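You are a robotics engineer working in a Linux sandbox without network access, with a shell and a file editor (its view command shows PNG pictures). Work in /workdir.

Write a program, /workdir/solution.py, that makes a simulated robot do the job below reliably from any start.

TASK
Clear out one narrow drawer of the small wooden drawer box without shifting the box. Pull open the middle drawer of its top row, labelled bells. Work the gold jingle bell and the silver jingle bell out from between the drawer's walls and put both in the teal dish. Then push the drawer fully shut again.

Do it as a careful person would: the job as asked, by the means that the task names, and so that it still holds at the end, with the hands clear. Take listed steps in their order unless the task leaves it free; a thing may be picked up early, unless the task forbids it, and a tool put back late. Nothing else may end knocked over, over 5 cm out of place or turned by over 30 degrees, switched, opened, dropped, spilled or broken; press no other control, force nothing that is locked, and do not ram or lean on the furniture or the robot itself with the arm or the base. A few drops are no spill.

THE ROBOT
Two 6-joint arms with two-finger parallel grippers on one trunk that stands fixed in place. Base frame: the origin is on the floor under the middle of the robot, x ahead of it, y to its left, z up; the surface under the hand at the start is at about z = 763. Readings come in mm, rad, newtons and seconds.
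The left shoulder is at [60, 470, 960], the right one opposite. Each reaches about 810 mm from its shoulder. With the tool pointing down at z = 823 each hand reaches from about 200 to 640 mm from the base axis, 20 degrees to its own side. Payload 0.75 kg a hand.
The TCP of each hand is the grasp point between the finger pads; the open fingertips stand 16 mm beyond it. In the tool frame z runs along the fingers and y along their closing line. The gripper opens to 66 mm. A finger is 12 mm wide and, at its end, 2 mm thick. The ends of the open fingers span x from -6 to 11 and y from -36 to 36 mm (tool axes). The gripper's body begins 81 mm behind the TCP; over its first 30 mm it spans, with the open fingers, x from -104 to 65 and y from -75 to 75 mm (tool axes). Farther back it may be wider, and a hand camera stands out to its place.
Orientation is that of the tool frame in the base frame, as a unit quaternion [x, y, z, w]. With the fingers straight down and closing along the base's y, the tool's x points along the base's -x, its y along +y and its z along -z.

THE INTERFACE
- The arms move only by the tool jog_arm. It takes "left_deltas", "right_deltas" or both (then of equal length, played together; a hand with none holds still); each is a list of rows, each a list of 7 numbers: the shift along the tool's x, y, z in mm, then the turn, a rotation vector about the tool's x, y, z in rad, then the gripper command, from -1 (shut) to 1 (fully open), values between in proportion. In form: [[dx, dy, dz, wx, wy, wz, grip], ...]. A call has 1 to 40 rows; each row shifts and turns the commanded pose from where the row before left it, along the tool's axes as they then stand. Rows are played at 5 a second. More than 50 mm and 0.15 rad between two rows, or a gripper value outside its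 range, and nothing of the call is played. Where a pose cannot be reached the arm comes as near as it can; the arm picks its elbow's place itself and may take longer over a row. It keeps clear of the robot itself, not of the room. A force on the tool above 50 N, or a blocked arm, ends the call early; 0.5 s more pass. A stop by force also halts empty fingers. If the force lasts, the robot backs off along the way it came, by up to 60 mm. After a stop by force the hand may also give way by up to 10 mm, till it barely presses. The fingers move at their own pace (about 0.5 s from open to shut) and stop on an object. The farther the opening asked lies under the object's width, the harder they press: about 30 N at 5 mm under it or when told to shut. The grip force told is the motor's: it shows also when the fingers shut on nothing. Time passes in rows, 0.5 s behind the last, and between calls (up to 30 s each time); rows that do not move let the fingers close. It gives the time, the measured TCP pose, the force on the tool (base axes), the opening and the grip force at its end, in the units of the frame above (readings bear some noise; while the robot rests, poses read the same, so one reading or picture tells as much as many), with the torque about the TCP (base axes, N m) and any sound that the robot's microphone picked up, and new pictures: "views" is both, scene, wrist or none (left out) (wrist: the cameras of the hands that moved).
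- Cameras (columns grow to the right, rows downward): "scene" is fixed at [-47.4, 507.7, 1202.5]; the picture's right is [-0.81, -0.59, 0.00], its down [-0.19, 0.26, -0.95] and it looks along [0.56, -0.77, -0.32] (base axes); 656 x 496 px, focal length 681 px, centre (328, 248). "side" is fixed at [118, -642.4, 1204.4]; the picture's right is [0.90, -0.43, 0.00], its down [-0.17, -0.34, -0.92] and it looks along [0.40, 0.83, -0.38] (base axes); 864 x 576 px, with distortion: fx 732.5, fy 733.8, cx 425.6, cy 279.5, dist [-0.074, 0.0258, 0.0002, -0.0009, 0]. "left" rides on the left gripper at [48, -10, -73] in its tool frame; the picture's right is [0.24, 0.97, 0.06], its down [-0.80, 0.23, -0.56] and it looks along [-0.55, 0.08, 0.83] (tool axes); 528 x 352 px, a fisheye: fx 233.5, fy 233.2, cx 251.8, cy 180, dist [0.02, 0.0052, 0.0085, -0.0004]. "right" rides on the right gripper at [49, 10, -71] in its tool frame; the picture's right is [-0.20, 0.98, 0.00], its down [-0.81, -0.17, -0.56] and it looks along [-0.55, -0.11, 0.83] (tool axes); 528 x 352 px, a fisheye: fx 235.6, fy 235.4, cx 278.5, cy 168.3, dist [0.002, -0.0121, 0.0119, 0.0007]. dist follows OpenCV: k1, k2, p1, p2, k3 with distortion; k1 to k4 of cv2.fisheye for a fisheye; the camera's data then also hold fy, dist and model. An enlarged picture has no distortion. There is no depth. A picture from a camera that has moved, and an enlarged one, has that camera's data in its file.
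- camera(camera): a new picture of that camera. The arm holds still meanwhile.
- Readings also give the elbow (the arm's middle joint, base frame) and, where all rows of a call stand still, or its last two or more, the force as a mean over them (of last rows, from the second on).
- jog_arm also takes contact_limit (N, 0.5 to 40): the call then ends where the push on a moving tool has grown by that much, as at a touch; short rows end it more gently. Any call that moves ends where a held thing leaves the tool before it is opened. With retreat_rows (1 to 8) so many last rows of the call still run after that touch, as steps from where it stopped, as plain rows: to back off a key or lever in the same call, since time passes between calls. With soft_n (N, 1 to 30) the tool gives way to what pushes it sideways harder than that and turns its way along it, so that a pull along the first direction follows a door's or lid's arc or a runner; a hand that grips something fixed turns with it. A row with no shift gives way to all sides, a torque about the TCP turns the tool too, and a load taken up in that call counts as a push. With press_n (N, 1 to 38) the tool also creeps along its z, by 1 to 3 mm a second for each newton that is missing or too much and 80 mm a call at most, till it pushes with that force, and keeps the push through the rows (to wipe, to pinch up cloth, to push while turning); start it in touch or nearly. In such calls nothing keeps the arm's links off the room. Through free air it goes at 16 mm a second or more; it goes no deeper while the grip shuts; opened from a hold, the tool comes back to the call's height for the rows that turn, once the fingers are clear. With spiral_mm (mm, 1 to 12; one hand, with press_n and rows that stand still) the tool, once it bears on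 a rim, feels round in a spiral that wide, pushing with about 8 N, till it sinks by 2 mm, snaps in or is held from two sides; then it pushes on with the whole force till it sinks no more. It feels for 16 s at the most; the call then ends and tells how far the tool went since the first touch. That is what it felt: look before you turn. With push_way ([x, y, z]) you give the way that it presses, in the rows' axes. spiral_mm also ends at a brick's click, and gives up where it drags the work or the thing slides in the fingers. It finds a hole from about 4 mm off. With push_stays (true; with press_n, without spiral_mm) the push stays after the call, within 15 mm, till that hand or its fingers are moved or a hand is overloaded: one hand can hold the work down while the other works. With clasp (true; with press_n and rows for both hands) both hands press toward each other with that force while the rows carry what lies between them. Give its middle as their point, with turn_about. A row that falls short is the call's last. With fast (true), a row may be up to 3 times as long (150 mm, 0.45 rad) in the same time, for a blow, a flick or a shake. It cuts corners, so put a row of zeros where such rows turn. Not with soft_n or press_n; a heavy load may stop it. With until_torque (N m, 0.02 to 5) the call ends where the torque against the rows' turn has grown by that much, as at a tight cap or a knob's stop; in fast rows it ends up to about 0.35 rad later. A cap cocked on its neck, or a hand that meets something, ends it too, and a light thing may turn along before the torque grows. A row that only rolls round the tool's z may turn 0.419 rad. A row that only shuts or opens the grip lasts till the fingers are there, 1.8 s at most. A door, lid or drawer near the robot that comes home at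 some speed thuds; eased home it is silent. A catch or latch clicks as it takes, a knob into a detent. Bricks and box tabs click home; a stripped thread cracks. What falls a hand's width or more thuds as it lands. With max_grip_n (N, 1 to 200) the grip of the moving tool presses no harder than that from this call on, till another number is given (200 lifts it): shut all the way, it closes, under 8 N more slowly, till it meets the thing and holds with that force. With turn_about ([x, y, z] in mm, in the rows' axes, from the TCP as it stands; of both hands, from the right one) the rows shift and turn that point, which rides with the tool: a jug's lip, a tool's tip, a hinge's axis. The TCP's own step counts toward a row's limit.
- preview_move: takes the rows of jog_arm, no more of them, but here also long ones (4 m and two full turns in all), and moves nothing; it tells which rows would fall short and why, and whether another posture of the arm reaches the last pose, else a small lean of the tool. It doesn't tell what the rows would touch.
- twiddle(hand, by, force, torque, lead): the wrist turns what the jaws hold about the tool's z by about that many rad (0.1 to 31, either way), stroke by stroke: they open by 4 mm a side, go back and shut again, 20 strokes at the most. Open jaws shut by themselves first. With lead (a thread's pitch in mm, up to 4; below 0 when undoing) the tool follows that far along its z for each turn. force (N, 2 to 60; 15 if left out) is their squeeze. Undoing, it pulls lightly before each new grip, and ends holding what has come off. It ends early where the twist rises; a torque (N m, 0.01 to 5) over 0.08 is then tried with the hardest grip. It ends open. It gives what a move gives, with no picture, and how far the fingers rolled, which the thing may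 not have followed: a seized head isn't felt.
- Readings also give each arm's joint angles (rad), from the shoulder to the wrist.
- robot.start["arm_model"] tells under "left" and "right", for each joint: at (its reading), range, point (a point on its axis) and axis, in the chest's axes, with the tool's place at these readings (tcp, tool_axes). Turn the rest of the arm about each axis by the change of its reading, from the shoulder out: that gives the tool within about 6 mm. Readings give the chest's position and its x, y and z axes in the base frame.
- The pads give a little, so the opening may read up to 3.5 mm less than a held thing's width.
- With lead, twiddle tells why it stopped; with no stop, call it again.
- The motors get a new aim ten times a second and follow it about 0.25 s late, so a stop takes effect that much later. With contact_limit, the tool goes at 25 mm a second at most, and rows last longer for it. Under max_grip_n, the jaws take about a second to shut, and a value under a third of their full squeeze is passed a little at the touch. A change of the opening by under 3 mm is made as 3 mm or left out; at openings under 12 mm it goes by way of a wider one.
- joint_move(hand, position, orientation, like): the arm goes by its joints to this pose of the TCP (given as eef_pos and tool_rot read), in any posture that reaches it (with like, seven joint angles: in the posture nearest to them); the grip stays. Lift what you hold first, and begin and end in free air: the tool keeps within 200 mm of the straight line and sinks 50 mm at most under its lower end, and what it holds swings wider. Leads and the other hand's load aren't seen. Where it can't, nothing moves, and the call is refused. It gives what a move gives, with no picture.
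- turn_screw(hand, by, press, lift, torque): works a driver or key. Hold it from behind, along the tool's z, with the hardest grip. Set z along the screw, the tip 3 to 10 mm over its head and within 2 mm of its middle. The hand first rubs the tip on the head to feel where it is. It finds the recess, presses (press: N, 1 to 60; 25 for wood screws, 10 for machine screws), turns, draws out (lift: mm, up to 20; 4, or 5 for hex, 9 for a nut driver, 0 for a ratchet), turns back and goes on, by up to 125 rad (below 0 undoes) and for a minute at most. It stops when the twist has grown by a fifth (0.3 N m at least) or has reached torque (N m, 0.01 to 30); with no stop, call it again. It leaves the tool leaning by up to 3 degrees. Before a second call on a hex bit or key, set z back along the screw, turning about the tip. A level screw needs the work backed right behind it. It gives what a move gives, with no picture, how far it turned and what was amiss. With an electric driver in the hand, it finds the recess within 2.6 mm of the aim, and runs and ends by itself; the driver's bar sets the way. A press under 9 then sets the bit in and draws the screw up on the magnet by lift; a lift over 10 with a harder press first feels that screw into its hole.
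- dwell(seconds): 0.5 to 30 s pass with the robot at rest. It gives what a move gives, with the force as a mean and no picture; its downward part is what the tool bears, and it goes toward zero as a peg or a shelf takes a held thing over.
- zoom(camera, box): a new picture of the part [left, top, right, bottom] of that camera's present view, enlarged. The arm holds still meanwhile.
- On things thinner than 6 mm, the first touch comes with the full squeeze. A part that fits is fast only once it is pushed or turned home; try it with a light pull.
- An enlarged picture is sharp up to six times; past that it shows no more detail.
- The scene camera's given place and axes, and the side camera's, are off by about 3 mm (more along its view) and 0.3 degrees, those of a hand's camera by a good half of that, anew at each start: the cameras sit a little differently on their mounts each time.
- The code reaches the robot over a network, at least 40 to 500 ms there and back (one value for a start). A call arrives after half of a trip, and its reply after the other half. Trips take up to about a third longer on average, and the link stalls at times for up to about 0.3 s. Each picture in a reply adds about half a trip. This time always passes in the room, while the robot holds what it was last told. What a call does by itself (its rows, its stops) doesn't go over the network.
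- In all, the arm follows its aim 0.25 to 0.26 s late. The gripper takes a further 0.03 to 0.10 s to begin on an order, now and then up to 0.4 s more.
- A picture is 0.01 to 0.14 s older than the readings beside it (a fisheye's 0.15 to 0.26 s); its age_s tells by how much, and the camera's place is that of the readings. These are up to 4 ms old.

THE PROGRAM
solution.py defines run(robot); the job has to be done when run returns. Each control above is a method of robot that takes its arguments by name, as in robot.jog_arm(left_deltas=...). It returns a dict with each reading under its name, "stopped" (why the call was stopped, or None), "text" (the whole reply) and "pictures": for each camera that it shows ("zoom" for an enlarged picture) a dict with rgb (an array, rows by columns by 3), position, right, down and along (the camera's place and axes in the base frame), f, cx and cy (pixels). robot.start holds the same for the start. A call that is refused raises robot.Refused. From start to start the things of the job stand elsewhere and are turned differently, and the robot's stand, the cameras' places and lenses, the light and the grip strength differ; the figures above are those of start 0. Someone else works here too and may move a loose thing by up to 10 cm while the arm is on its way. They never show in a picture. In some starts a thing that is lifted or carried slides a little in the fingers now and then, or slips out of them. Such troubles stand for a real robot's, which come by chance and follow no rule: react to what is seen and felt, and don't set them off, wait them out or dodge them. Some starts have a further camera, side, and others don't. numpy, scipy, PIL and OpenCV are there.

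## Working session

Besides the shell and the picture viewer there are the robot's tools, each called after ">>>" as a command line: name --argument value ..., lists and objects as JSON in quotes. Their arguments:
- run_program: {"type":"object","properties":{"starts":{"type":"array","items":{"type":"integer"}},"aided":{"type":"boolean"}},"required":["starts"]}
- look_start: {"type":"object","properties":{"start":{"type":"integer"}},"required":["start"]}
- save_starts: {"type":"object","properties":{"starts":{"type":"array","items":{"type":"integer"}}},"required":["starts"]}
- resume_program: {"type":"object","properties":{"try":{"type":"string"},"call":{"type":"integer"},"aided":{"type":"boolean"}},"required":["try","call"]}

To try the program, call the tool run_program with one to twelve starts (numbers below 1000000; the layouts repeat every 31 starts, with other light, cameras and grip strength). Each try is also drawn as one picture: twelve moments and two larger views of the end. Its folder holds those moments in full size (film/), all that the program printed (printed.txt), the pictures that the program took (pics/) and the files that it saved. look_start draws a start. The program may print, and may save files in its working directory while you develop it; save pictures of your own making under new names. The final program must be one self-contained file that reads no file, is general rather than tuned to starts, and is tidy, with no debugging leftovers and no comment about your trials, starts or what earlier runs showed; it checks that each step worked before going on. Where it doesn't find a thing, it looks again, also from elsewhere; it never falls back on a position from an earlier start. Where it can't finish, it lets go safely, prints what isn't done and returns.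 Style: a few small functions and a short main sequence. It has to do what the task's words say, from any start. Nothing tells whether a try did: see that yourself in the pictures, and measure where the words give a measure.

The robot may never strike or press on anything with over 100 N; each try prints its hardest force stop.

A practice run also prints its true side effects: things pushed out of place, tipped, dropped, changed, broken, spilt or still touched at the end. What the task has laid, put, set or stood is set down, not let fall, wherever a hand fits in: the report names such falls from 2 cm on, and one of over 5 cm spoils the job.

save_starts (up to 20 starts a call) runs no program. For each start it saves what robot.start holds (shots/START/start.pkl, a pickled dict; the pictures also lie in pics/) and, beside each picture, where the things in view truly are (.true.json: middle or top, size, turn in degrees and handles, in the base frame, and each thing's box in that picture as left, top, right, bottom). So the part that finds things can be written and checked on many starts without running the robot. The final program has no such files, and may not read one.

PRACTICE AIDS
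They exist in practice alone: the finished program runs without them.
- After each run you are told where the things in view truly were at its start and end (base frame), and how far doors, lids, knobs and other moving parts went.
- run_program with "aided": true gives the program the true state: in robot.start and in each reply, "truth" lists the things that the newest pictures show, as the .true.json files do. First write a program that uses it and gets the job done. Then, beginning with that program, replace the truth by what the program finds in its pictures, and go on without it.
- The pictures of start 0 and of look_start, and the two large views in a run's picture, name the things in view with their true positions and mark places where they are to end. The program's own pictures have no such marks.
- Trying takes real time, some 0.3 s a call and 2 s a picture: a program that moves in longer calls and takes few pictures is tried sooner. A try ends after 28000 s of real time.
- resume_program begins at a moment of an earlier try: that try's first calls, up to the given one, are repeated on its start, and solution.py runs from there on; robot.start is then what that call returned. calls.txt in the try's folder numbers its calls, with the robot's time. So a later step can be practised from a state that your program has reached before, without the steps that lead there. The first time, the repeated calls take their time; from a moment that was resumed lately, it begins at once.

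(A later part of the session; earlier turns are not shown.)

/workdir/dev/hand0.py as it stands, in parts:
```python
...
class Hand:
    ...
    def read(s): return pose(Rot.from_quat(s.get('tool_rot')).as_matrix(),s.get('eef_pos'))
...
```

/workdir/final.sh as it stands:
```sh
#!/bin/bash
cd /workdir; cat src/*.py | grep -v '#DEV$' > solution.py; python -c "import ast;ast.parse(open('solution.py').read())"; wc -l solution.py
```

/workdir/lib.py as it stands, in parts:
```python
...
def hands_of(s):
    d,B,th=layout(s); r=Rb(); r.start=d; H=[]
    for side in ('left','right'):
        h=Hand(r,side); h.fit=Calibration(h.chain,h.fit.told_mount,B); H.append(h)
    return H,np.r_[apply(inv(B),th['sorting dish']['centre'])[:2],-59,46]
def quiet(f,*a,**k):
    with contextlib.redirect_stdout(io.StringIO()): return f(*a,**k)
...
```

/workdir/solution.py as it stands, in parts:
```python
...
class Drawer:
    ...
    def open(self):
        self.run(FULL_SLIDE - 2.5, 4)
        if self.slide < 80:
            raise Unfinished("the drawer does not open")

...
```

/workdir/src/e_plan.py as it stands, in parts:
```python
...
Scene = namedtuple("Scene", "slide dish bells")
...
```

>>> run_program --starts '[1,17,26,16]' --aided true

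```text
start 1: the program ran to its end; ended at 622 s after 265 calls; force stops 0; side effects: none; picture: runs/038_start1/film.png
truly, at the start (base frame, mm): bells drawer middle [604.0, 139.0, 843.0], slid to 0.0 (shut 0.0, open 95.0); sorting dish middle [429.0, 20.0, 772.0], turned 121.0 degrees; small drawer box middle [613.0, 139.0, 822.0], turned -91.0 degrees; twine drawer middle [602.0, 46.0, 843.0], slid to 0.0 (shut 0.0, open 95.0); buttons drawer middle [605.0, 233.0, 843.0], slid to 0.0 (shut 0.0, open 95.0); spare drawer middle [602.0, 46.0, 782.0], slid to 0.0 (shut 0.0, open 95.0); foam drawer middle [605.0, 233.0, 782.0], slid to 0.0 (shut 0.0, open 95.0); gems drawer middle [604.0, 139.0, 782.0], slid to 0.0 (shut 0.0, open 95.0); large enamel dot middle [610.0, 375.0, 761.0], turned -98.0 degrees; enamel dot backing film middle [628.0, 344.0, 759.0], turned -98.0 degrees; large enamel dot middle [621.0, 373.0, 761.0], turned -98.0 degrees; large enamel dot middle [633.0, 372.0, 761.0], turned -98.0 degrees; large enamel dot middle [644.0, 370.0, 761.0], turned -98.0 degrees; cocoa card middle [617.0, -313.0, 766.0], turned -89.0 degrees; ink pad lid middle [706.0, -159.0, 771.0], turned -74.0 degrees; blue pulpboard tag middle [615.0, 461.0, 759.0], turned -124.0 degrees
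truly, at the end (base frame, mm): bells drawer middle [622.0, 143.0, 843.0], slid to 0.8 (shut 0.0, open 95.0); jingle bell middle [413.0, 18.0, 771.0], turned -31.0 degrees; sorting dish middle [429.0, 20.0, 772.0], turned 121.0 degrees; jingle bell middle [446.0, 19.0, 771.0], turned -56.0 degrees; small drawer box middle [633.0, 143.0, 822.0], turned -91.0 degrees; cream pulpboard tag middle [565.0, 530.0, 759.0], turned -78.0 degrees; buttons drawer middle [624.0, 237.0, 843.0], slid to 0.0 (shut 0.0, open 95.0); large enamel dot middle [610.0, 375.0, 761.0], turned -98.0 degrees; blue pulpboard tag middle [615.0, 461.0, 759.0], turned -124.0 degrees; large enamel dot middle [621.0, 373.0, 761.0], turned -98.0 degrees
truly, parts that move: bells drawer slides from 0 (shut) to 95 (open) mm: 0 at the start, 0 to 95 on the way, 0.8 at the end; twine drawer slides from 0 (shut) to 95 (open) mm: 0 at the start, 0 to 0.4 on the way, 0.3 at the end; buttons drawer slides from 0 (shut) to 95 (open) mm: 0 at the start, 0 to 0 on the way, 0 at the end; spare drawer slides from 0 (shut) to 95 (open) mm: 0 at the start, 0 to 0 on the way, 0 at the end; foam drawer slides from 0 (shut) to 95 (open) mm: 0 at the start, 0 to 0.1 on the way, 0.1 at the end; gems drawer slides from 0 (shut) to 95 (open) mm: 0 at the start, 0 to 0.1 on the way, 0.1 at the end; press crank turns from 0 (shut) to 1080 (open) degrees: 0 at the start, 0 to 0 on the way, 0 at the end; stamp press lid turns from 0 (shut) to 186 (open) degrees: -1.2 at the start, -1.2 to -1.2 on the way, -1.2 at the end

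start 17: the program ran to its end; ended at 432 s after 235 calls; force stops 0; side effects: none; picture: runs/038_start17/film.png
truly, at the start (base frame, mm): bells drawer middle [550.0, 793.0, 844.0], slid to 0.0 (shut 0.0, open 95.0); sorting dish middle [407.0, 597.0, 772.0], turned 1.0 degrees; small drawer box middle [560.0, 795.0, 824.0], turned -84.0 degrees; front of the card base middle [420.0, -192.0, 760.0], turned to -0.0 degrees (shut 0.0, open 178.0); folded red card base middle [420.0, -192.0, 760.0], turned -84.0 degrees; blank pulpboard tag middle [599.0, -31.0, 760.0], turned -80.0 degrees; cocoa card middle [619.0, 346.0, 768.0], turned -82.0 degrees; twine drawer middle [560.0, 701.0, 844.0], slid to 0.0 (shut 0.0, open 95.0); kraft pulpboard tag middle [636.0, -97.0, 760.0], turned -98.0 degrees; tag with a heart outline middle [614.0, -170.0, 760.0], turned -82.0 degrees; spare drawer middle [560.0, 701.0, 783.0], slid to 0.0 (shut 0.0, open 95.0); ink pad lid middle [688.0, 510.0, 772.0], turned -67.0 degrees; clear stamp block middle [644.0, 201.0, 773.0], turned -83.0 degrees; glass craft mat middle [693.0, 343.0, 763.0], turned -84.0 degrees; tag with embossing powder middle [633.0, -247.0, 760.0], turned -95.0 degrees; ink pad middle [747.0, 396.0, 774.0], turned -80.0 degrees
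truly, at the end (base frame, mm): bells drawer middle [549.0, 793.0, 844.0], slid to 0.0 (shut 0.0, open 95.0); jingle bell middle [414.0, 586.0, 772.0], turned 15.0 degrees; sorting dish middle [407.0, 597.0, 772.0], turned 1.0 degrees; jingle bell middle [598.0, 826.0, 839.0], turned 138.0 degrees; small drawer box middle [559.0, 794.0, 824.0], turned -84.0 degrees; front of the card base middle [420.0, -192.0, 760.0], turned to -0.0 degrees (shut 0.0, open 178.0); folded red card base middle [420.0, -192.0, 760.0], turned -84.0 degrees; twine spool middle [535.0, 714.0, 848.0], turned -84.0 degrees; cocoa card middle [619.0, 346.0, 768.0], turned -82.0 degrees; twine drawer middle [559.0, 700.0, 844.0], slid to 0.0 (shut 0.0, open 95.0)
truly, parts that move: bells drawer slides from 0 (shut) to 95 (open) mm: 0 at the start, 0 to 90.3 on the way, 0 at the end; front of the card base turns from 0 (shut) to 178 (open) degrees: -0 at the start, -0 to -0 on the way, -0 at the end; twine drawer slides from 0 (shut) to 95 (open) mm: 0 at the start, 0 to 0 on the way, 0 at the end; spare drawer slides from 0 (shut) to 95 (open) mm: 0 at the start, 0 to 0 on the way, 0 at the end; gems drawer slides from 0 (shut) to 95 (open) mm: 0 at the start, 0 to 0 on the way, 0 at the end; pull tab slides from 0 (shut) to 12 (open) mm: 0 at the start, 0 to 0 on the way, 0 at the end; buttons drawer slides from 0 (shut) to 95 (open) mm: 0 at the start, 0 to 0 on the way, 0 at the end; foam drawer slides from 0 (shut) to 95 (open) mm: 0 at the start, 0 to 0 on the way, 0 at the end

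start 26: the program ran to its end; ended at 825 s after 344 calls; force stops 0; side effects: none; picture: runs/038_start26/film.png
truly, at the start (base frame, mm): bells drawer middle [634.0, -18.0, 846.0], slid to 0.0 (shut 0.0, open 95.0); sorting dish middle [464.0, -176.0, 775.0], turned 116.0 degrees; small drawer box middle [644.0, -18.0, 825.0], turned -93.0 degrees; buttons drawer middle [639.0, 75.0, 846.0], slid to 0.0 (shut 0.0, open 95.0); enamel dot backing film middle [615.0, 200.0, 762.0], turned -120.0 degrees; twine drawer middle [629.0, -111.0, 846.0], slid to 0.0 (shut 0.0, open 95.0); foam drawer middle [639.0, 75.0, 785.0], slid to 0.0 (shut 0.0, open 95.0); blue pulpboard tag middle [606.0, 284.0, 762.0], turned -118.0 degrees; gems drawer middle [634.0, -18.0, 785.0], slid to 0.0 (shut 0.0, open 95.0); spare drawer middle [629.0, -111.0, 785.0], slid to 0.0 (shut 0.0, open 95.0); cream pulpboard tag middle [669.0, 360.0, 762.0], turned -38.0 degrees; cocoa card middle [629.0, -471.0, 769.0], turned -91.0 degrees; ink pad lid middle [724.0, -320.0, 774.0], turned -76.0 degrees
truly, at the end (base frame, mm): bells drawer middle [632.0, -18.0, 846.0], slid to 0.0 (shut 0.0, open 95.0); jingle bell middle [456.0, -187.0, 774.0], turned 49.0 degrees; sorting dish middle [464.0, -177.0, 775.0], turned 116.0 degrees; jingle bell middle [465.0, -176.0, 772.0], turned -70.0 degrees; small drawer box middle [642.0, -19.0, 825.0], turned -92.0 degrees; cocoa card middle [629.0, -471.0, 769.0], turned -91.0 degrees
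truly, parts that move: bells drawer slides from 0 (shut) to 95 (open) mm: 0 at the start, 0 to 95 on the way, 0 at the end; buttons drawer slides from 0 (shut) to 95 (open) mm: 0 at the start, 0 to 0 on the way, 0 at the end; twine drawer slides from 0 (shut) to 95 (open) mm: 0 at the start, 0 to 0 on the way, 0 at the end; foam drawer slides from 0 (shut) to 95 (open) mm: 0 at the start, 0 to 0 on the way, 0 at the end; gems drawer slides from 0 (shut) to 95 (open) mm: 0 at the start, 0 to 0 on the way, 0 at the end; spare drawer slides from 0 (shut) to 95 (open) mm: 0 at the start, 0 to 0 on the way, 0 at the end; press crank turns from 0 (shut) to 1080 (open) degrees: 0 at the start, 0 to 0 on the way, 0 at the end; stamp press lid turns from 0 (shut) to 186 (open) degrees: -1.2 at the start, -1.2 to -1.2 on the way, -1.2 at the end

start 16: the program ran to its end; ended at 824 s after 418 calls; force stops 0; side effects: none; picture: runs/038_start16/film.png
truly, at the start (base frame, mm): bells drawer middle [551.0, -2.0, 835.0], slid to 0.0 (shut 0.0, open 95.0); sorting dish middle [361.0, -135.0, 764.0], turned -8.0 degrees; small drawer box middle [560.0, -2.0, 814.0], turned -93.0 degrees; buttons drawer middle [555.0, 91.0, 835.0], slid to 0.0 (shut 0.0, open 95.0); twine drawer middle [546.0, -95.0, 835.0], slid to 0.0 (shut 0.0, open 95.0); foam drawer middle [555.0, 91.0, 774.0], slid to 0.0 (shut 0.0, open 95.0); spare drawer middle [546.0, -95.0, 774.0], slid to 0.0 (shut 0.0, open 95.0); enamel dot backing film middle [516.0, 212.0, 751.0], turned -133.0 degrees; gems drawer middle [551.0, -2.0, 774.0], slid to 0.0 (shut 0.0, open 95.0); cream pulpboard tag middle [486.0, 353.0, 751.0], turned -123.0 degrees; blue pulpboard tag middle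 [557.0, 296.0, 751.0], turned -141.0 degrees
truly, at the end (base frame, mm): bells drawer middle [550.0, -2.0, 835.0], slid to 0.0 (shut 0.0, open 95.0); jingle bell middle [348.0, -127.0, 764.0], turned -46.0 degrees; sorting dish middle [361.0, -135.0, 764.0], turned -8.0 degrees; jingle bell middle [372.0, -136.0, 764.0], turned 151.0 degrees; small drawer box middle [560.0, -3.0, 814.0], turned -93.0 degrees; cream pulpboard tag middle [486.0, 353.0, 751.0], turned -123.0 degrees; cocoa card middle [546.0, -455.0, 758.0], turned -91.0 degrees; pull tab middle [566.0, -532.0, 758.0], slid to -0.0 (shut 0.0, open 12.0); clear stamp block middle [548.0, -602.0, 764.0], turned -92.0 degrees; blue pulpboard tag middle [557.0, 296.0, 751.0], turned -141.0 degrees; enamel dot backing film middle [516.0, 212.0, 751.0], turned -133.0 degrees; glass craft mat middle [619.0, -469.0, 754.0], turned -93.0 degrees
truly, parts that move: bells drawer slides from 0 (shut) to 95 (open) mm: 0 at the start, 0 to 95 on the way, 0 at the end; buttons drawer slides from 0 (shut) to 95 (open) mm: 0 at the start, 0 to 0 on the way, 0 at the end; twine drawer slides from 0 (shut) to 95 (open) mm: 0 at the start, 0 to 0 on the way, 0 at the end; foam drawer slides from 0 (shut) to 95 (open) mm: 0 at the start, 0 to 0 on the way, 0 at the end; spare drawer slides from 0 (shut) to 95 (open) mm: 0 at the start, 0 to 0 on the way, 0 at the end; gems drawer slides from 0 (shut) to 95 (open) mm: 0 at the start, 0 to 0 on the way, 0 at the end; pull tab slides from 0 (shut) to 12 (open) mm: -0 at the start, -0 to -0 on the way, -0 at the end; press crank turns from 0 (shut) to 1080 (open) degrees: 0 at the start, 0 to 0 on the way, 0 at the end
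```

```bash
cd /workdir; grep -n 'SETUP\|Not done\|STOP\|^## \|label contr' runs/038_start1/out.txt | cut -c1-140; grep -n 'TRUTH' runs/038_start1/out.txt | sed 's/\(TRUTH #[0-9]*\) bell \[[^]]*\] \([0-9.-]*\).*smal/\1 \2/' | tr -s ' ' | awk '{k=$5 $6 $7; if(k!=p)print; p=k}' | cut -c1-100; echo; grep -n 'SETUP\|Not done\|STOP\|^## \|label contr\|plan ' runs/038_start17/out.txt | cut -c1-170
```

```text
30:  label contrast 0.48 slide 0.1
71:  label contrast 0.47 slide 93.3
75:  label contrast 0.50 slide 93.8
104:SETUP [-39.  -10.8  -7.    8. ] [ 5.1 10.  -5.5  8. ] -0.9080963524605821 -5.241640250955557
143:SETUP [-43.4  28.2  -7.    7.8] [-77.7  10.   -5.5   7.8] -1.0538782443267598 -3.633090039546774
168:SETUP DONE
171:  label contrast 0.50 slide 94.9
194:  label contrast 0.53 slide 95.3
209:## grasp left [-83.3   7.9  -7.    7.8] merit -4.0
243:  label contrast 0.52 slide 95.0
256:## grasp SWEEP left [-82.5  32.5  -7.    8. ] merit -7.8
282:  label contrast 0.50 slide 95.3
293:## grasp left [-82.3   5.1  -7.    8. ] merit -2.9
329:  label contrast 0.53 slide 94.5
372:  label contrast 0.45 slide 0.8
376:  label contrast 0.54 slide 0.7
31: TRUTH #29 0.0 [ 68. -0.2 -21. ] 0
138: TRUTH #102 80.4 [ 68. -1.2 -21. ] 0
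164: TRUTH #118 69.4 [60.9 7.8 -1. ] 21
167: TRUTH #120 95.0 [ 88. 4. -21.] 0
217: TRUTH #149 95.0 [ 87. 4. -20.] 1
220: TRUTH #151 95.0 [ 88. 4. -21.] 0

26:  label contrast 0.45 slide 0.3
57:  label contrast 0.46 slide 89.8
88:  plan left [-24.4 -25.6  -7.    8.4] merit -4.2 [  9.4 -17.  -61.9   2.8   0.   13.5   0.    0.    0.    5.9] room 4.9 body 16.1
89:  plan left [12.  10.  -5.5  8.4] merit -8.0 [  32.   -11.  -146.8    2.8    0.    13.5    0.     0.     0.     6.5] room -1.4 body 13.6
90:SETUP [-24.4 -25.6  -7.    8.4] [12.  10.  -5.5  8.4] -4.241715400386907 -8.047186754929823
111:  plan left [14. 22. -4.  0.] merit -8.1 [  32.4  -12.2 -145.8    5.6    0.    14.6    0.     0.     0.    10.6] room -0.4 body 13.9
124:  plan left [-64.1  14.   -7.    8. ] merit -2.5 [ 5.3 10.4 35.7  3.4  0.  12.   0.   0.   0.   7.2] room 4.7 body 25.1
125:  plan left [-71.7 -10.   -5.5   8. ] merit -3.5 [-20.1   0.2  39.    3.4   0.   12.    0.    0.    0.    5.5] room 5.4 body 14.7
126:SETUP [-64.1  14.   -7.    8. ] [-71.7 -10.   -5.5   8. ] -2.4795295277567573 -3.4732031835188306
147:  plan left [-73.7 -22.   -4.    0. ] merit -1.0 [-17.4  -5.2  32.8   3.6   0.   10.4   0.    0.    0.   10.8] room 6.4 body 18.3
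160:SETUP DONE
163:  label contrast 0.49 slide 90.1
192:  label contrast 0.48 slide 89.4
199:  plan left [-73.7 -31.4  -7.    8.2] merit -20.2 [  0.8  -1.8 -67.6   3.    0.   10.3   0.    0.    0.    7.9] room -6.2 body 30.2
200:  plan left [20.2 27.5 -7.   7.2] merit -29.0 [  32.7   -8.2 -147.3    6.     0.    16.     0.     0.     0.     6.5] room -6.7 body 8.7
201:  plan left [-102.  -179.   -73.5    8.2] merit -1.8 [  0.9  -2.  -69.    3.    0.   10.3  -1.1 -13.9   4.2   6.1] room 8.9 body 22.9
202:  plan left [-102.  -179.   -73.5    7.2] merit -1.1 [ 12.3  29.4 124.8   6.    0.   16.   -3.5  13.6   2.2   5.6] room 8.2 body 40.0
203:  plan left [-73.7 -37.4   1.2   0. ] merit -4.6 [-18.4 -17.1  27.1   3.1   0.   12.5   0.    0.    0.   10.6] room 1.0 body 15.1
204:## grasp SWEEP left [-73.7 -31.4  -7.    8.2] merit -4.6
225:  label contrast 0.49 slide 90.3
232:  plan left [-71.1  -5.8  -7.    8. ] merit -1.3 [-8.3 -0.5 34.9  3.3  0.  11.2  0.   0.   0.   9.1] room 5.2 body 31.2
233:  plan left [20.1 27.5 -7.   7.4] merit -29.0 [  33.    -9.  -146.9    5.7    0.    16.     0.     0.     0.     5.6] room -6.6 body 7.8
234:  plan left [-102.  -179.   -73.5    8. ] merit -1.6 [  4.8  -6.9 -85.9   3.3   0.   11.2   3.5 -13.5   3.9   5.8] room 9.6 body 17.3
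235:  plan left [-102.  -179.   -73.5    7.4] merit -1.1 [  6.4  31.5 114.4   5.7   0.   16.   -6.2  12.5   2.3   5.7] room 8.1 body 39.7
236:## grasp left [-71.1  -5.8  -7.    8. ] merit -1.3
248:  plan left [-102.  -179.   -73.5    8. ] merit -1.6 [  4.8  -6.9 -85.9   3.3   0.   11.2   3.5 -13.5   3.9   5.8] room 9.6 body 17.3
270:  label contrast 0.50 slide 90.0
277:  plan left [20.7 27.2 -7.   7.6] merit -29.4 [  32.9   -8.2 -147.3    6.2    0.    16.3    0.     0.     0.     6.4] room -6.6 body 8.5
278:  plan left [-102.  -179.   -73.5    7.6] merit -1.3 [-16.6  26.6  73.5   6.2   0.   16.3 -10.    9.7   2.5   7.2] room 7.7 body 14.6
279:  plan left [20.7 37.2 -2.   0. ] merit -27.8 [  33.7  -10.1 -144.4    6.2    0.    16.8    0.     0.     0.    10.6] room -6.6 body 11.0
280:## grasp SWEEP left [20.7 27.2 -7.   7.6] merit -27.8
281:Not done: a bell lies where the fingers do not fit
286:  label contrast 0.46 slide 89.4
321:  label contrast 0.49 slide 0.9
341:  label contrast 0.48 slide 0.2
```

```bash
cd /workdir; for s in 26 16; do echo "== $s"; sed -n '/SETUP DONE/,$p' runs/038_start$s/out.txt | awk '/^## /{p=1;n=0;print} p&&/TRUTH/{n++; if(n<=3)print} p&&/ grip 0 /{print} p&&(/plan /||/ dish /){p=0}' | sed 's/sort \[[^]]*\] [0-9]* //; s/jing \[[^]]*-7[0-9]\. *\] [0-9]* //; s/bell \[[^]]*\]//' | tr -s ' ' | cut -c1-150; done; cat > t68.py <<'EOF'
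from lib import *
from multiprocessing import Pool
def one(a):
    s,b=a; H,dish=hands_of(s); sc=Scene(90 if s==17 else 94,dish,[]); out=[]
    for aside in (4.5,7,10):
        spot=np.r_[np.r_[b,-7]+[0,np.sign(b[1])*aside,13-.8*aside],0]
        p=max((quiet(plan_reach,h,spot,sc) for h in (H[:1] if s==17 else H)),key=lambda p:p.merit); out.append('%s %.1f'%(p.hand.side[0],p.merit))
    return (s,b,*out)
with Pool(2) as pool:
    for r in pool.map(one,[(s,b) for s in (17,10) for b in ([20.7,27.2],[9,-29],[9,29],[0,32.4],[20,-20],[14,16],[-80,29],[-80,-32])]): print(*r)
EOF
OMP_NUM_THREADS=1 python t68.py
```

```text
== 26
## grasp right [-65. 22.2 -7. 8. ] merit -6.5
 grip 0 14.0 32.9
 TRUTH #170 95.0 jing [-65.2 23.5 -6. ] 2 jing [ 6.5 31.1 -6. ] 74 smal [ 67.1 -0.9 -21. ] 0
 TRUTH #172 94.9 jing [-73.8 -5.9 63. ] 3 jing [ 6.5 31.1 -6. ] 74 smal [ 67.1 -0.9 -21. ] 0
## grasp SWEEP right [12.5 33. -7. 7.4] merit -9.7
 TRUTH #204 94.9 jing [ 7.7 27.2 -6. ] 74 smal [ 67.1 -0.9 -21. ] 0
 TRUTH #205 94.9 jing [10.8 4.3 -6. ] 74 smal [ 67.1 -0.9 -21. ] 0
 TRUTH #207 94.9 jing [10.8 4.3 -6. ] 74 smal [ 67.1 -0.9 -21. ] 0
## grasp right [17.8 5.5 -7. 7.2] merit -6.2
 grip 0 14.0 33.0
 TRUTH #230 94.9 jing [ 7.8 5.1 -5. ] 78 smal [ 67.1 -0.9 -21. ] 0
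 TRUTH #232 94.9 jing [-64. -1.4 65. ] 78 smal [ 67.1 -0.9 -21. ] 0
== 16
## grasp SWEEP right [-68.8 30.8 -7. 9. ] merit -4.6
 TRUTH #181 89.3 jing [-71.6 31.2 -5. ] 1 jing [23.1 18.9 -4. ] 0 smal [ 67.1 0.1 -21. ] 0
 TRUTH #182 89.3 jing [-68.5 8.3 -4. ] 1 jing [23.1 18.9 -4. ] 0 smal [ 67.1 0.1 -21. ] 0
 TRUTH #184 89.3 jing [-68.5 8.3 -4. ] 0 jing [23.1 18.9 -4. ] 0 smal [ 67.1 0.1 -21. ] 0
## grasp right [-65.2 9.9 -7. 9. ] merit -2.3
 grip 0 15.9 29.4
 TRUTH #204 89.2 jing [-67.6 10.4 -4. ] 1 jing [23.1 18.9 -4. ] 0 smal [ 67.1 0.1 -21. ] 0
 TRUTH #206 89.2 jing [-66.8 -4.6 65. ] 1 jing [23.1 18.9 -4. ] 0 smal [ 67.1 0.1 -21. ] 0
## grasp SWEEP left [23.7 19.1 -7. 7.1] merit -12.7
 TRUTH #252 85.3 jing [27.1 19.1 -4. ] 0 smal [ 67.1 0.1 -21. ] 0
 TRUTH #253 90.1 jing [27.5 10.1 -4. ] 0 smal [ 69.3 -4.8 -21. ] 0
 TRUTH #255 95.0 jing [20.5 11.8 -4. ] 0 smal [ 68.2 -2.8 -21. ] 0
## grasp SWEEP right [23.9 12.5 -7. 9. ] merit -12.2
 TRUTH #280 93.5 jing [23.6 9.9 -4. ] 0 smal [ 68.2 -2.8 -21. ] 0
 TRUTH #281 93.4 jing [23.1 -0.1 -4. ] 0 smal [ 68.2 -2.8 -21. ] 0
 TRUTH #283 93.4 jing [23.1 -0.1 -4. ] 0 smal [ 68.2 -2.8 -21. ] 0
## grasp right [26.7 0.8 -7. 8.9] merit -11.1
 grip 0 0.0 20.6
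 TRUTH #313 84.6 jing [31.6 8.3 -4. ] 0 smal [ 68.1 -0.8 -21. ] 0
 TRUTH #315 84.7 jing [31.6 8.3 -4. ] 0 smal [ 68.1 -0.8 -21. ] 0
## grasp right [22.8 8. -7. 8.2] merit -10.8
 grip 0 16.2 29.5
 TRUTH #364 94.8 jing [21.8 5.8 -4. ] 1 smal [ 68.1 -0.8 -21. ] 0
 TRUTH #366 94.8 jing [-45.9 -3.5 65. ] 1 smal [ 68.1 -0.8 -21. ] 0
17 [20.7, 27.2] l -24.4 l -25.2 l -26.8
17 [9, -29] l -6.0 l -7.3 l -9.5
17 [9, 29] l -8.7 l -10.5 l -12.5
17 [0, 32.4] l -6.8 l -10.7 l -10.4
17 [20, -20] l -11.5 l -10.9 l -11.0
17 [14, 16] l -9.1 l -9.3 l -9.7
17 [-80, 29] l -3.9 l -4.5 l -6.8
17 [-80, -32] l -4.5 l -6.5 l -10.8
10 [20.7, 27.2] l -14.1 l -16.9 l -23.2
10 [9, -29] l -6.3 r -7.4 l -9.5
10 [9, 29] r -7.4 r -8.2 r -10.1
10 [0, 32.4] r -5.6 r -7.8 l -10.4
10 [20, -20] l -8.9 l -10.3 l -11.9
10 [14, 16] l -5.4 l -5.8 l -6.3
10 [-80, 29] r -2.1 r -3.6 r -6.3
10 [-80, -32] l -4.4 l -6.4 l -10.7
```

```bash
cd /workdir && ./final.sh && awk 'length>120{print FILENAME": "FNR}' solution.py; python -m pyflakes solution.py 2>&1 | head; python - <<'EOF'
import ast,re
s=open('/workdir/solution.py').read(); t=ast.parse(s)
names=[n.name for n in ast.walk(t) if isinstance(n,(ast.FunctionDef,ast.ClassDef))]+re.findall(r'\b[A-Z][A-Z_]{2,}\b',s)
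print({n for n in names if len(re.findall(r'\b'+n+r'\b',s))<2})
EOF
sed -n '/finding room for the hand/,/the box and its drawer/p' solution.py
```

```text
1140 solution.py
python3.13: No module named pyflakes
{'CHAIN_APPROX_SIMPLE', 'INTER_LINEAR', 'YZY', 'MORPH_CLOSE', 'RETR_LIST'}
# ---------------------------------------------------------------- finding room for the hand

Scene = namedtuple("Scene", "slide dish bells")
Plan = namedtuple("Plan", "merit hand tool hover point bell gap scene")


def finger_outline():
    """Points on the edges of one shut finger and of the last stretch of its path."""
    back = np.arange(0, 82, 3)
    edges = np.interp(back, [0, 65], [-1.5, -26.2]), np.interp(back, [0, 54, 64], [8.2, 19, 29])
    faces = 0 * back, np.interp(back, [0, 60], [0.6, 27])
    return np.vstack([np.c_[x, y, FINGERTIP[2] - back] for x in edges for y in faces])


def body_outline():
    """Points round the gripper's rail, camera and bracket and round their path."""
    rail = [[x, y, z] for x, z in ((19, -73), (-17, -73), (-34, -89)) for y in np.r_[-75:75:23j]]
    return np.vstack([rail, grid([-34, -6, 21], [-75, 75], np.r_[-85:-140:5j]),
                      grid([36, 68], np.r_[-32:32:5j], np.r_[-63:-135:6j]),
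                      [[x, y, -124 - 0.3 * x] for x in range(-104, -35, 6) for y in (-25, 0, 25)],
                      grid([-109], np.r_[-25:25:4j], np.r_[-110:-175:5j])])


def clearance(points, scene):
    """How far points lie outside the box, the knobs, the open drawer, the dish's wall and the bells."""
    x, y, z = np.moveaxis(points, -1, 0)
    side, front, dish = DRAWER_HALF_WIDTH, -scene.slide, scene.dish
    blocks = [(-0.5, 136, -143, 143, FRONT_TOP + 1, BOX_TOP),
              (-0.5, 136, side, 143, -200, BOX_TOP),
              (front + DRAWER_DEPTH, 136, -143, 143, -200, BOX_TOP),
              (-21, 0, 84, 103, -10, 10),
              (-21, 0, 84, 103, -69, -52),
              (front - 21, front, -14, 14, -200, 10),
              (front - 10, front + FRONT_THICKNESS, -side, side + 4, -200, FRONT_TOP),
              (front, 0, side, side + 14, -20, WALL_TOP),
              (front, 136, -side, side, -200, FLOOR_Z - 12)]
    spaces = []
    for near, far, inner, outer, low, top in blocks:
        over = np.maximum(low - z, z - top - 1)
        spaces.append(np.max([near - x, x - far, inner - abs(y), abs(y) - outer, np.minimum(over, 5 * over)], axis=0))
    beyond, above = np.hypot(x - dish[0], y - dish[1]) - dish[3], z - dish[2]
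    spaces.append(np.max([above - 3, beyond - 3, 0.8 * (0.7 * above - beyond - 2)], axis=0))
    return np.min(spaces + [norm(points - bell[:3], axis=-1) - bell[3] for bell in scene.bells], axis=0)


def arm_discomfort(wrists, axes):
    """A penalty for wrist places (from the shoulder) and tool axes that are near or past the arm's limits."""
    stretch, elbow_axis = norm(wrists, axis=1), unit(np.cross([0, 0, 1], wrists))
    droop = np.arccos(np.minimum(stretch / ARM_LENGTH, 1))[:, None]
    forearm = np.cos(droop) * unit(wrists) + np.sin(droop) * np.cross(elbow_axis, unit(wrists))
    wrist_axis = np.cross(forearm, axes[..., 2])
    excess = [0.05 * (stretch - ARM_LENGTH + 20), stretch - ARM_LENGTH + 7,
              100 * (0.35 - np.sum(wrist_axis * elbow_axis, axis=1)),
              100 * (-0.4 - np.sum(forearm * axes[..., 2], axis=1)),
              300 * (-0.94 - np.sum(unit(wrist_axis) * axes[..., 1], axis=1))]
    return np.maximum(excess, 0).sum(0)


def plan_reach(hand, bell, scene, held=None, spread=0):
    """The best way to have the fingers round a bell (x, y, z, radius); with a radius of 0 they are shut.

    That is to take it there or, if it is held by an earlier plan, to set it down about spread mm from there.
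    """
    heading, shoulder = hand.heading(bell[:3]), hand.shoulder()
    lowest = bell[2] - BELL_WAIST + (3 if spread else 0.5)
    finger, body = finger_outline(), body_outline()
    outline = np.vstack([finger, finger * [1, -1, 1]])
    opening = np.repeat([[0, 0.5, 0], [0, -0.5, 0]], len(finger), axis=0)
    upright, hold = [0, 0, -1], FINGERTIP + [[-3.5, 0, -6.5], [3.5, 0, 2]]
    if held is not None:
        load = held.point + bell[3] * unit(grid([-1, 0, 1], [-1, 0, 1], [-0.5, 0.5]))
        outline, opening = np.vstack([outline, load]), np.vstack([opening, 0 * load])
        upright, hold = held.tool[2, :3], np.array([held.point] * 2)

    def poses(choices):
        """The choices are pitch, lean, roll, the point of hold (3), a shift aside (3) and the spare opening."""
        axes, point, aside = attitude(*choices[:3], heading), choices[3:6].T, choices[6:9].T
        place = bell[:3] + aside - np.einsum("nij,nj->ni", axes, point)
        way_out = np.array([0, 0, 1]) if spread else axes[..., 2] / axes[:, 2, 2:]
        gap = (2 * bell[3] + choices[9]) * (bell[3] > 0)
        return axes, point, aside, gap, place, place + way_out * (TRAVEL_Z - bell[2])

    def cost(choices):
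        axes, point, aside, gap, place, hover = poses(choices)
        points = (outline + gap[:, None, None] * opening) @ axes.transpose(0, 2, 1) + place[:, None]
        across, _, short = (point - FINGERTIP).T
        shallow = short + bell[3] * abs(axes[:, 2, 1])
        poor_hold = 0.15 * across**2 + 0.06 * (shallow + 6.5) ** 2 + 3 * np.maximum(shallow - 2, 0)
        room = clearance(points, scene).min(1)
        body_room = clearance(body @ axes.transpose(0, 2, 1) + place[:, None], scene).min(1)
        return (np.logaddexp(0, (4 - room) / 1.5) * 1.5 + np.minimum(room, 0) ** 2 * 0.25
                + np.maximum(14 - body_room, 0) * 0.15 + np.maximum(2 - body_room, 0) * 2
                + np.maximum(lowest - points[..., 2].min(1), 0) * 2
                + norm(axes[:, 2] - upright, axis=1) * 2
                + (poor_hold + 0.02 * (11 - choices[9]) ** 2) * (held is None)
                + abs(norm(aside[:, :2], axis=1) - spread) * 0.15 + aside[:, 2] * 0.4
                + sum(arm_discomfort(at - HAND_LENGTH * axes[..., 2] - shoulder, axes) for at in (place, hover)))

    def best_plan(roll):
        asides = spread * np.array([[-1.2, 1.2], [-1.2, 1.2], [0, 0.4]])
        bounds = [(-35, 55), (-45, 45), (roll, roll + 90), *hold.T, *asides, (5.5, 11)]
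        best = differential_evolution(cost, bounds, strategy="randtobest1bin", popsize=14, maxiter=100, seed=0,
                                      polish=False, vectorized=True, updating="deferred")
        axes, point, _, gap, place, hover = (part[0] for part in poses(best.x[:, None]))
        tool, hover = pose(axes, place), pose(axes, hover)
        merit = -best.fun if hand.reaches(tool) and hand.reaches(hover) else -99
        return Plan(merit, hand, tool, hover, point, bell, gap, scene)

    return max(map(best_plan, (-180, -90, 0, 90)), key=lambda plan: plan.merit)


# ---------------------------------------------------------------- the box and its drawer
```

```bash
cd /workdir && rm -rf dev/src_039 && cp -r src dev/src_039; grep -c DEV solution.py; tail -5 solution.py
```

```text
0
        for step in (clear_drawer, Drawer.shut):
            with reported(robot):
                step(drawer)
            for hand in drawer.hands:
                withdraw(hand)
```

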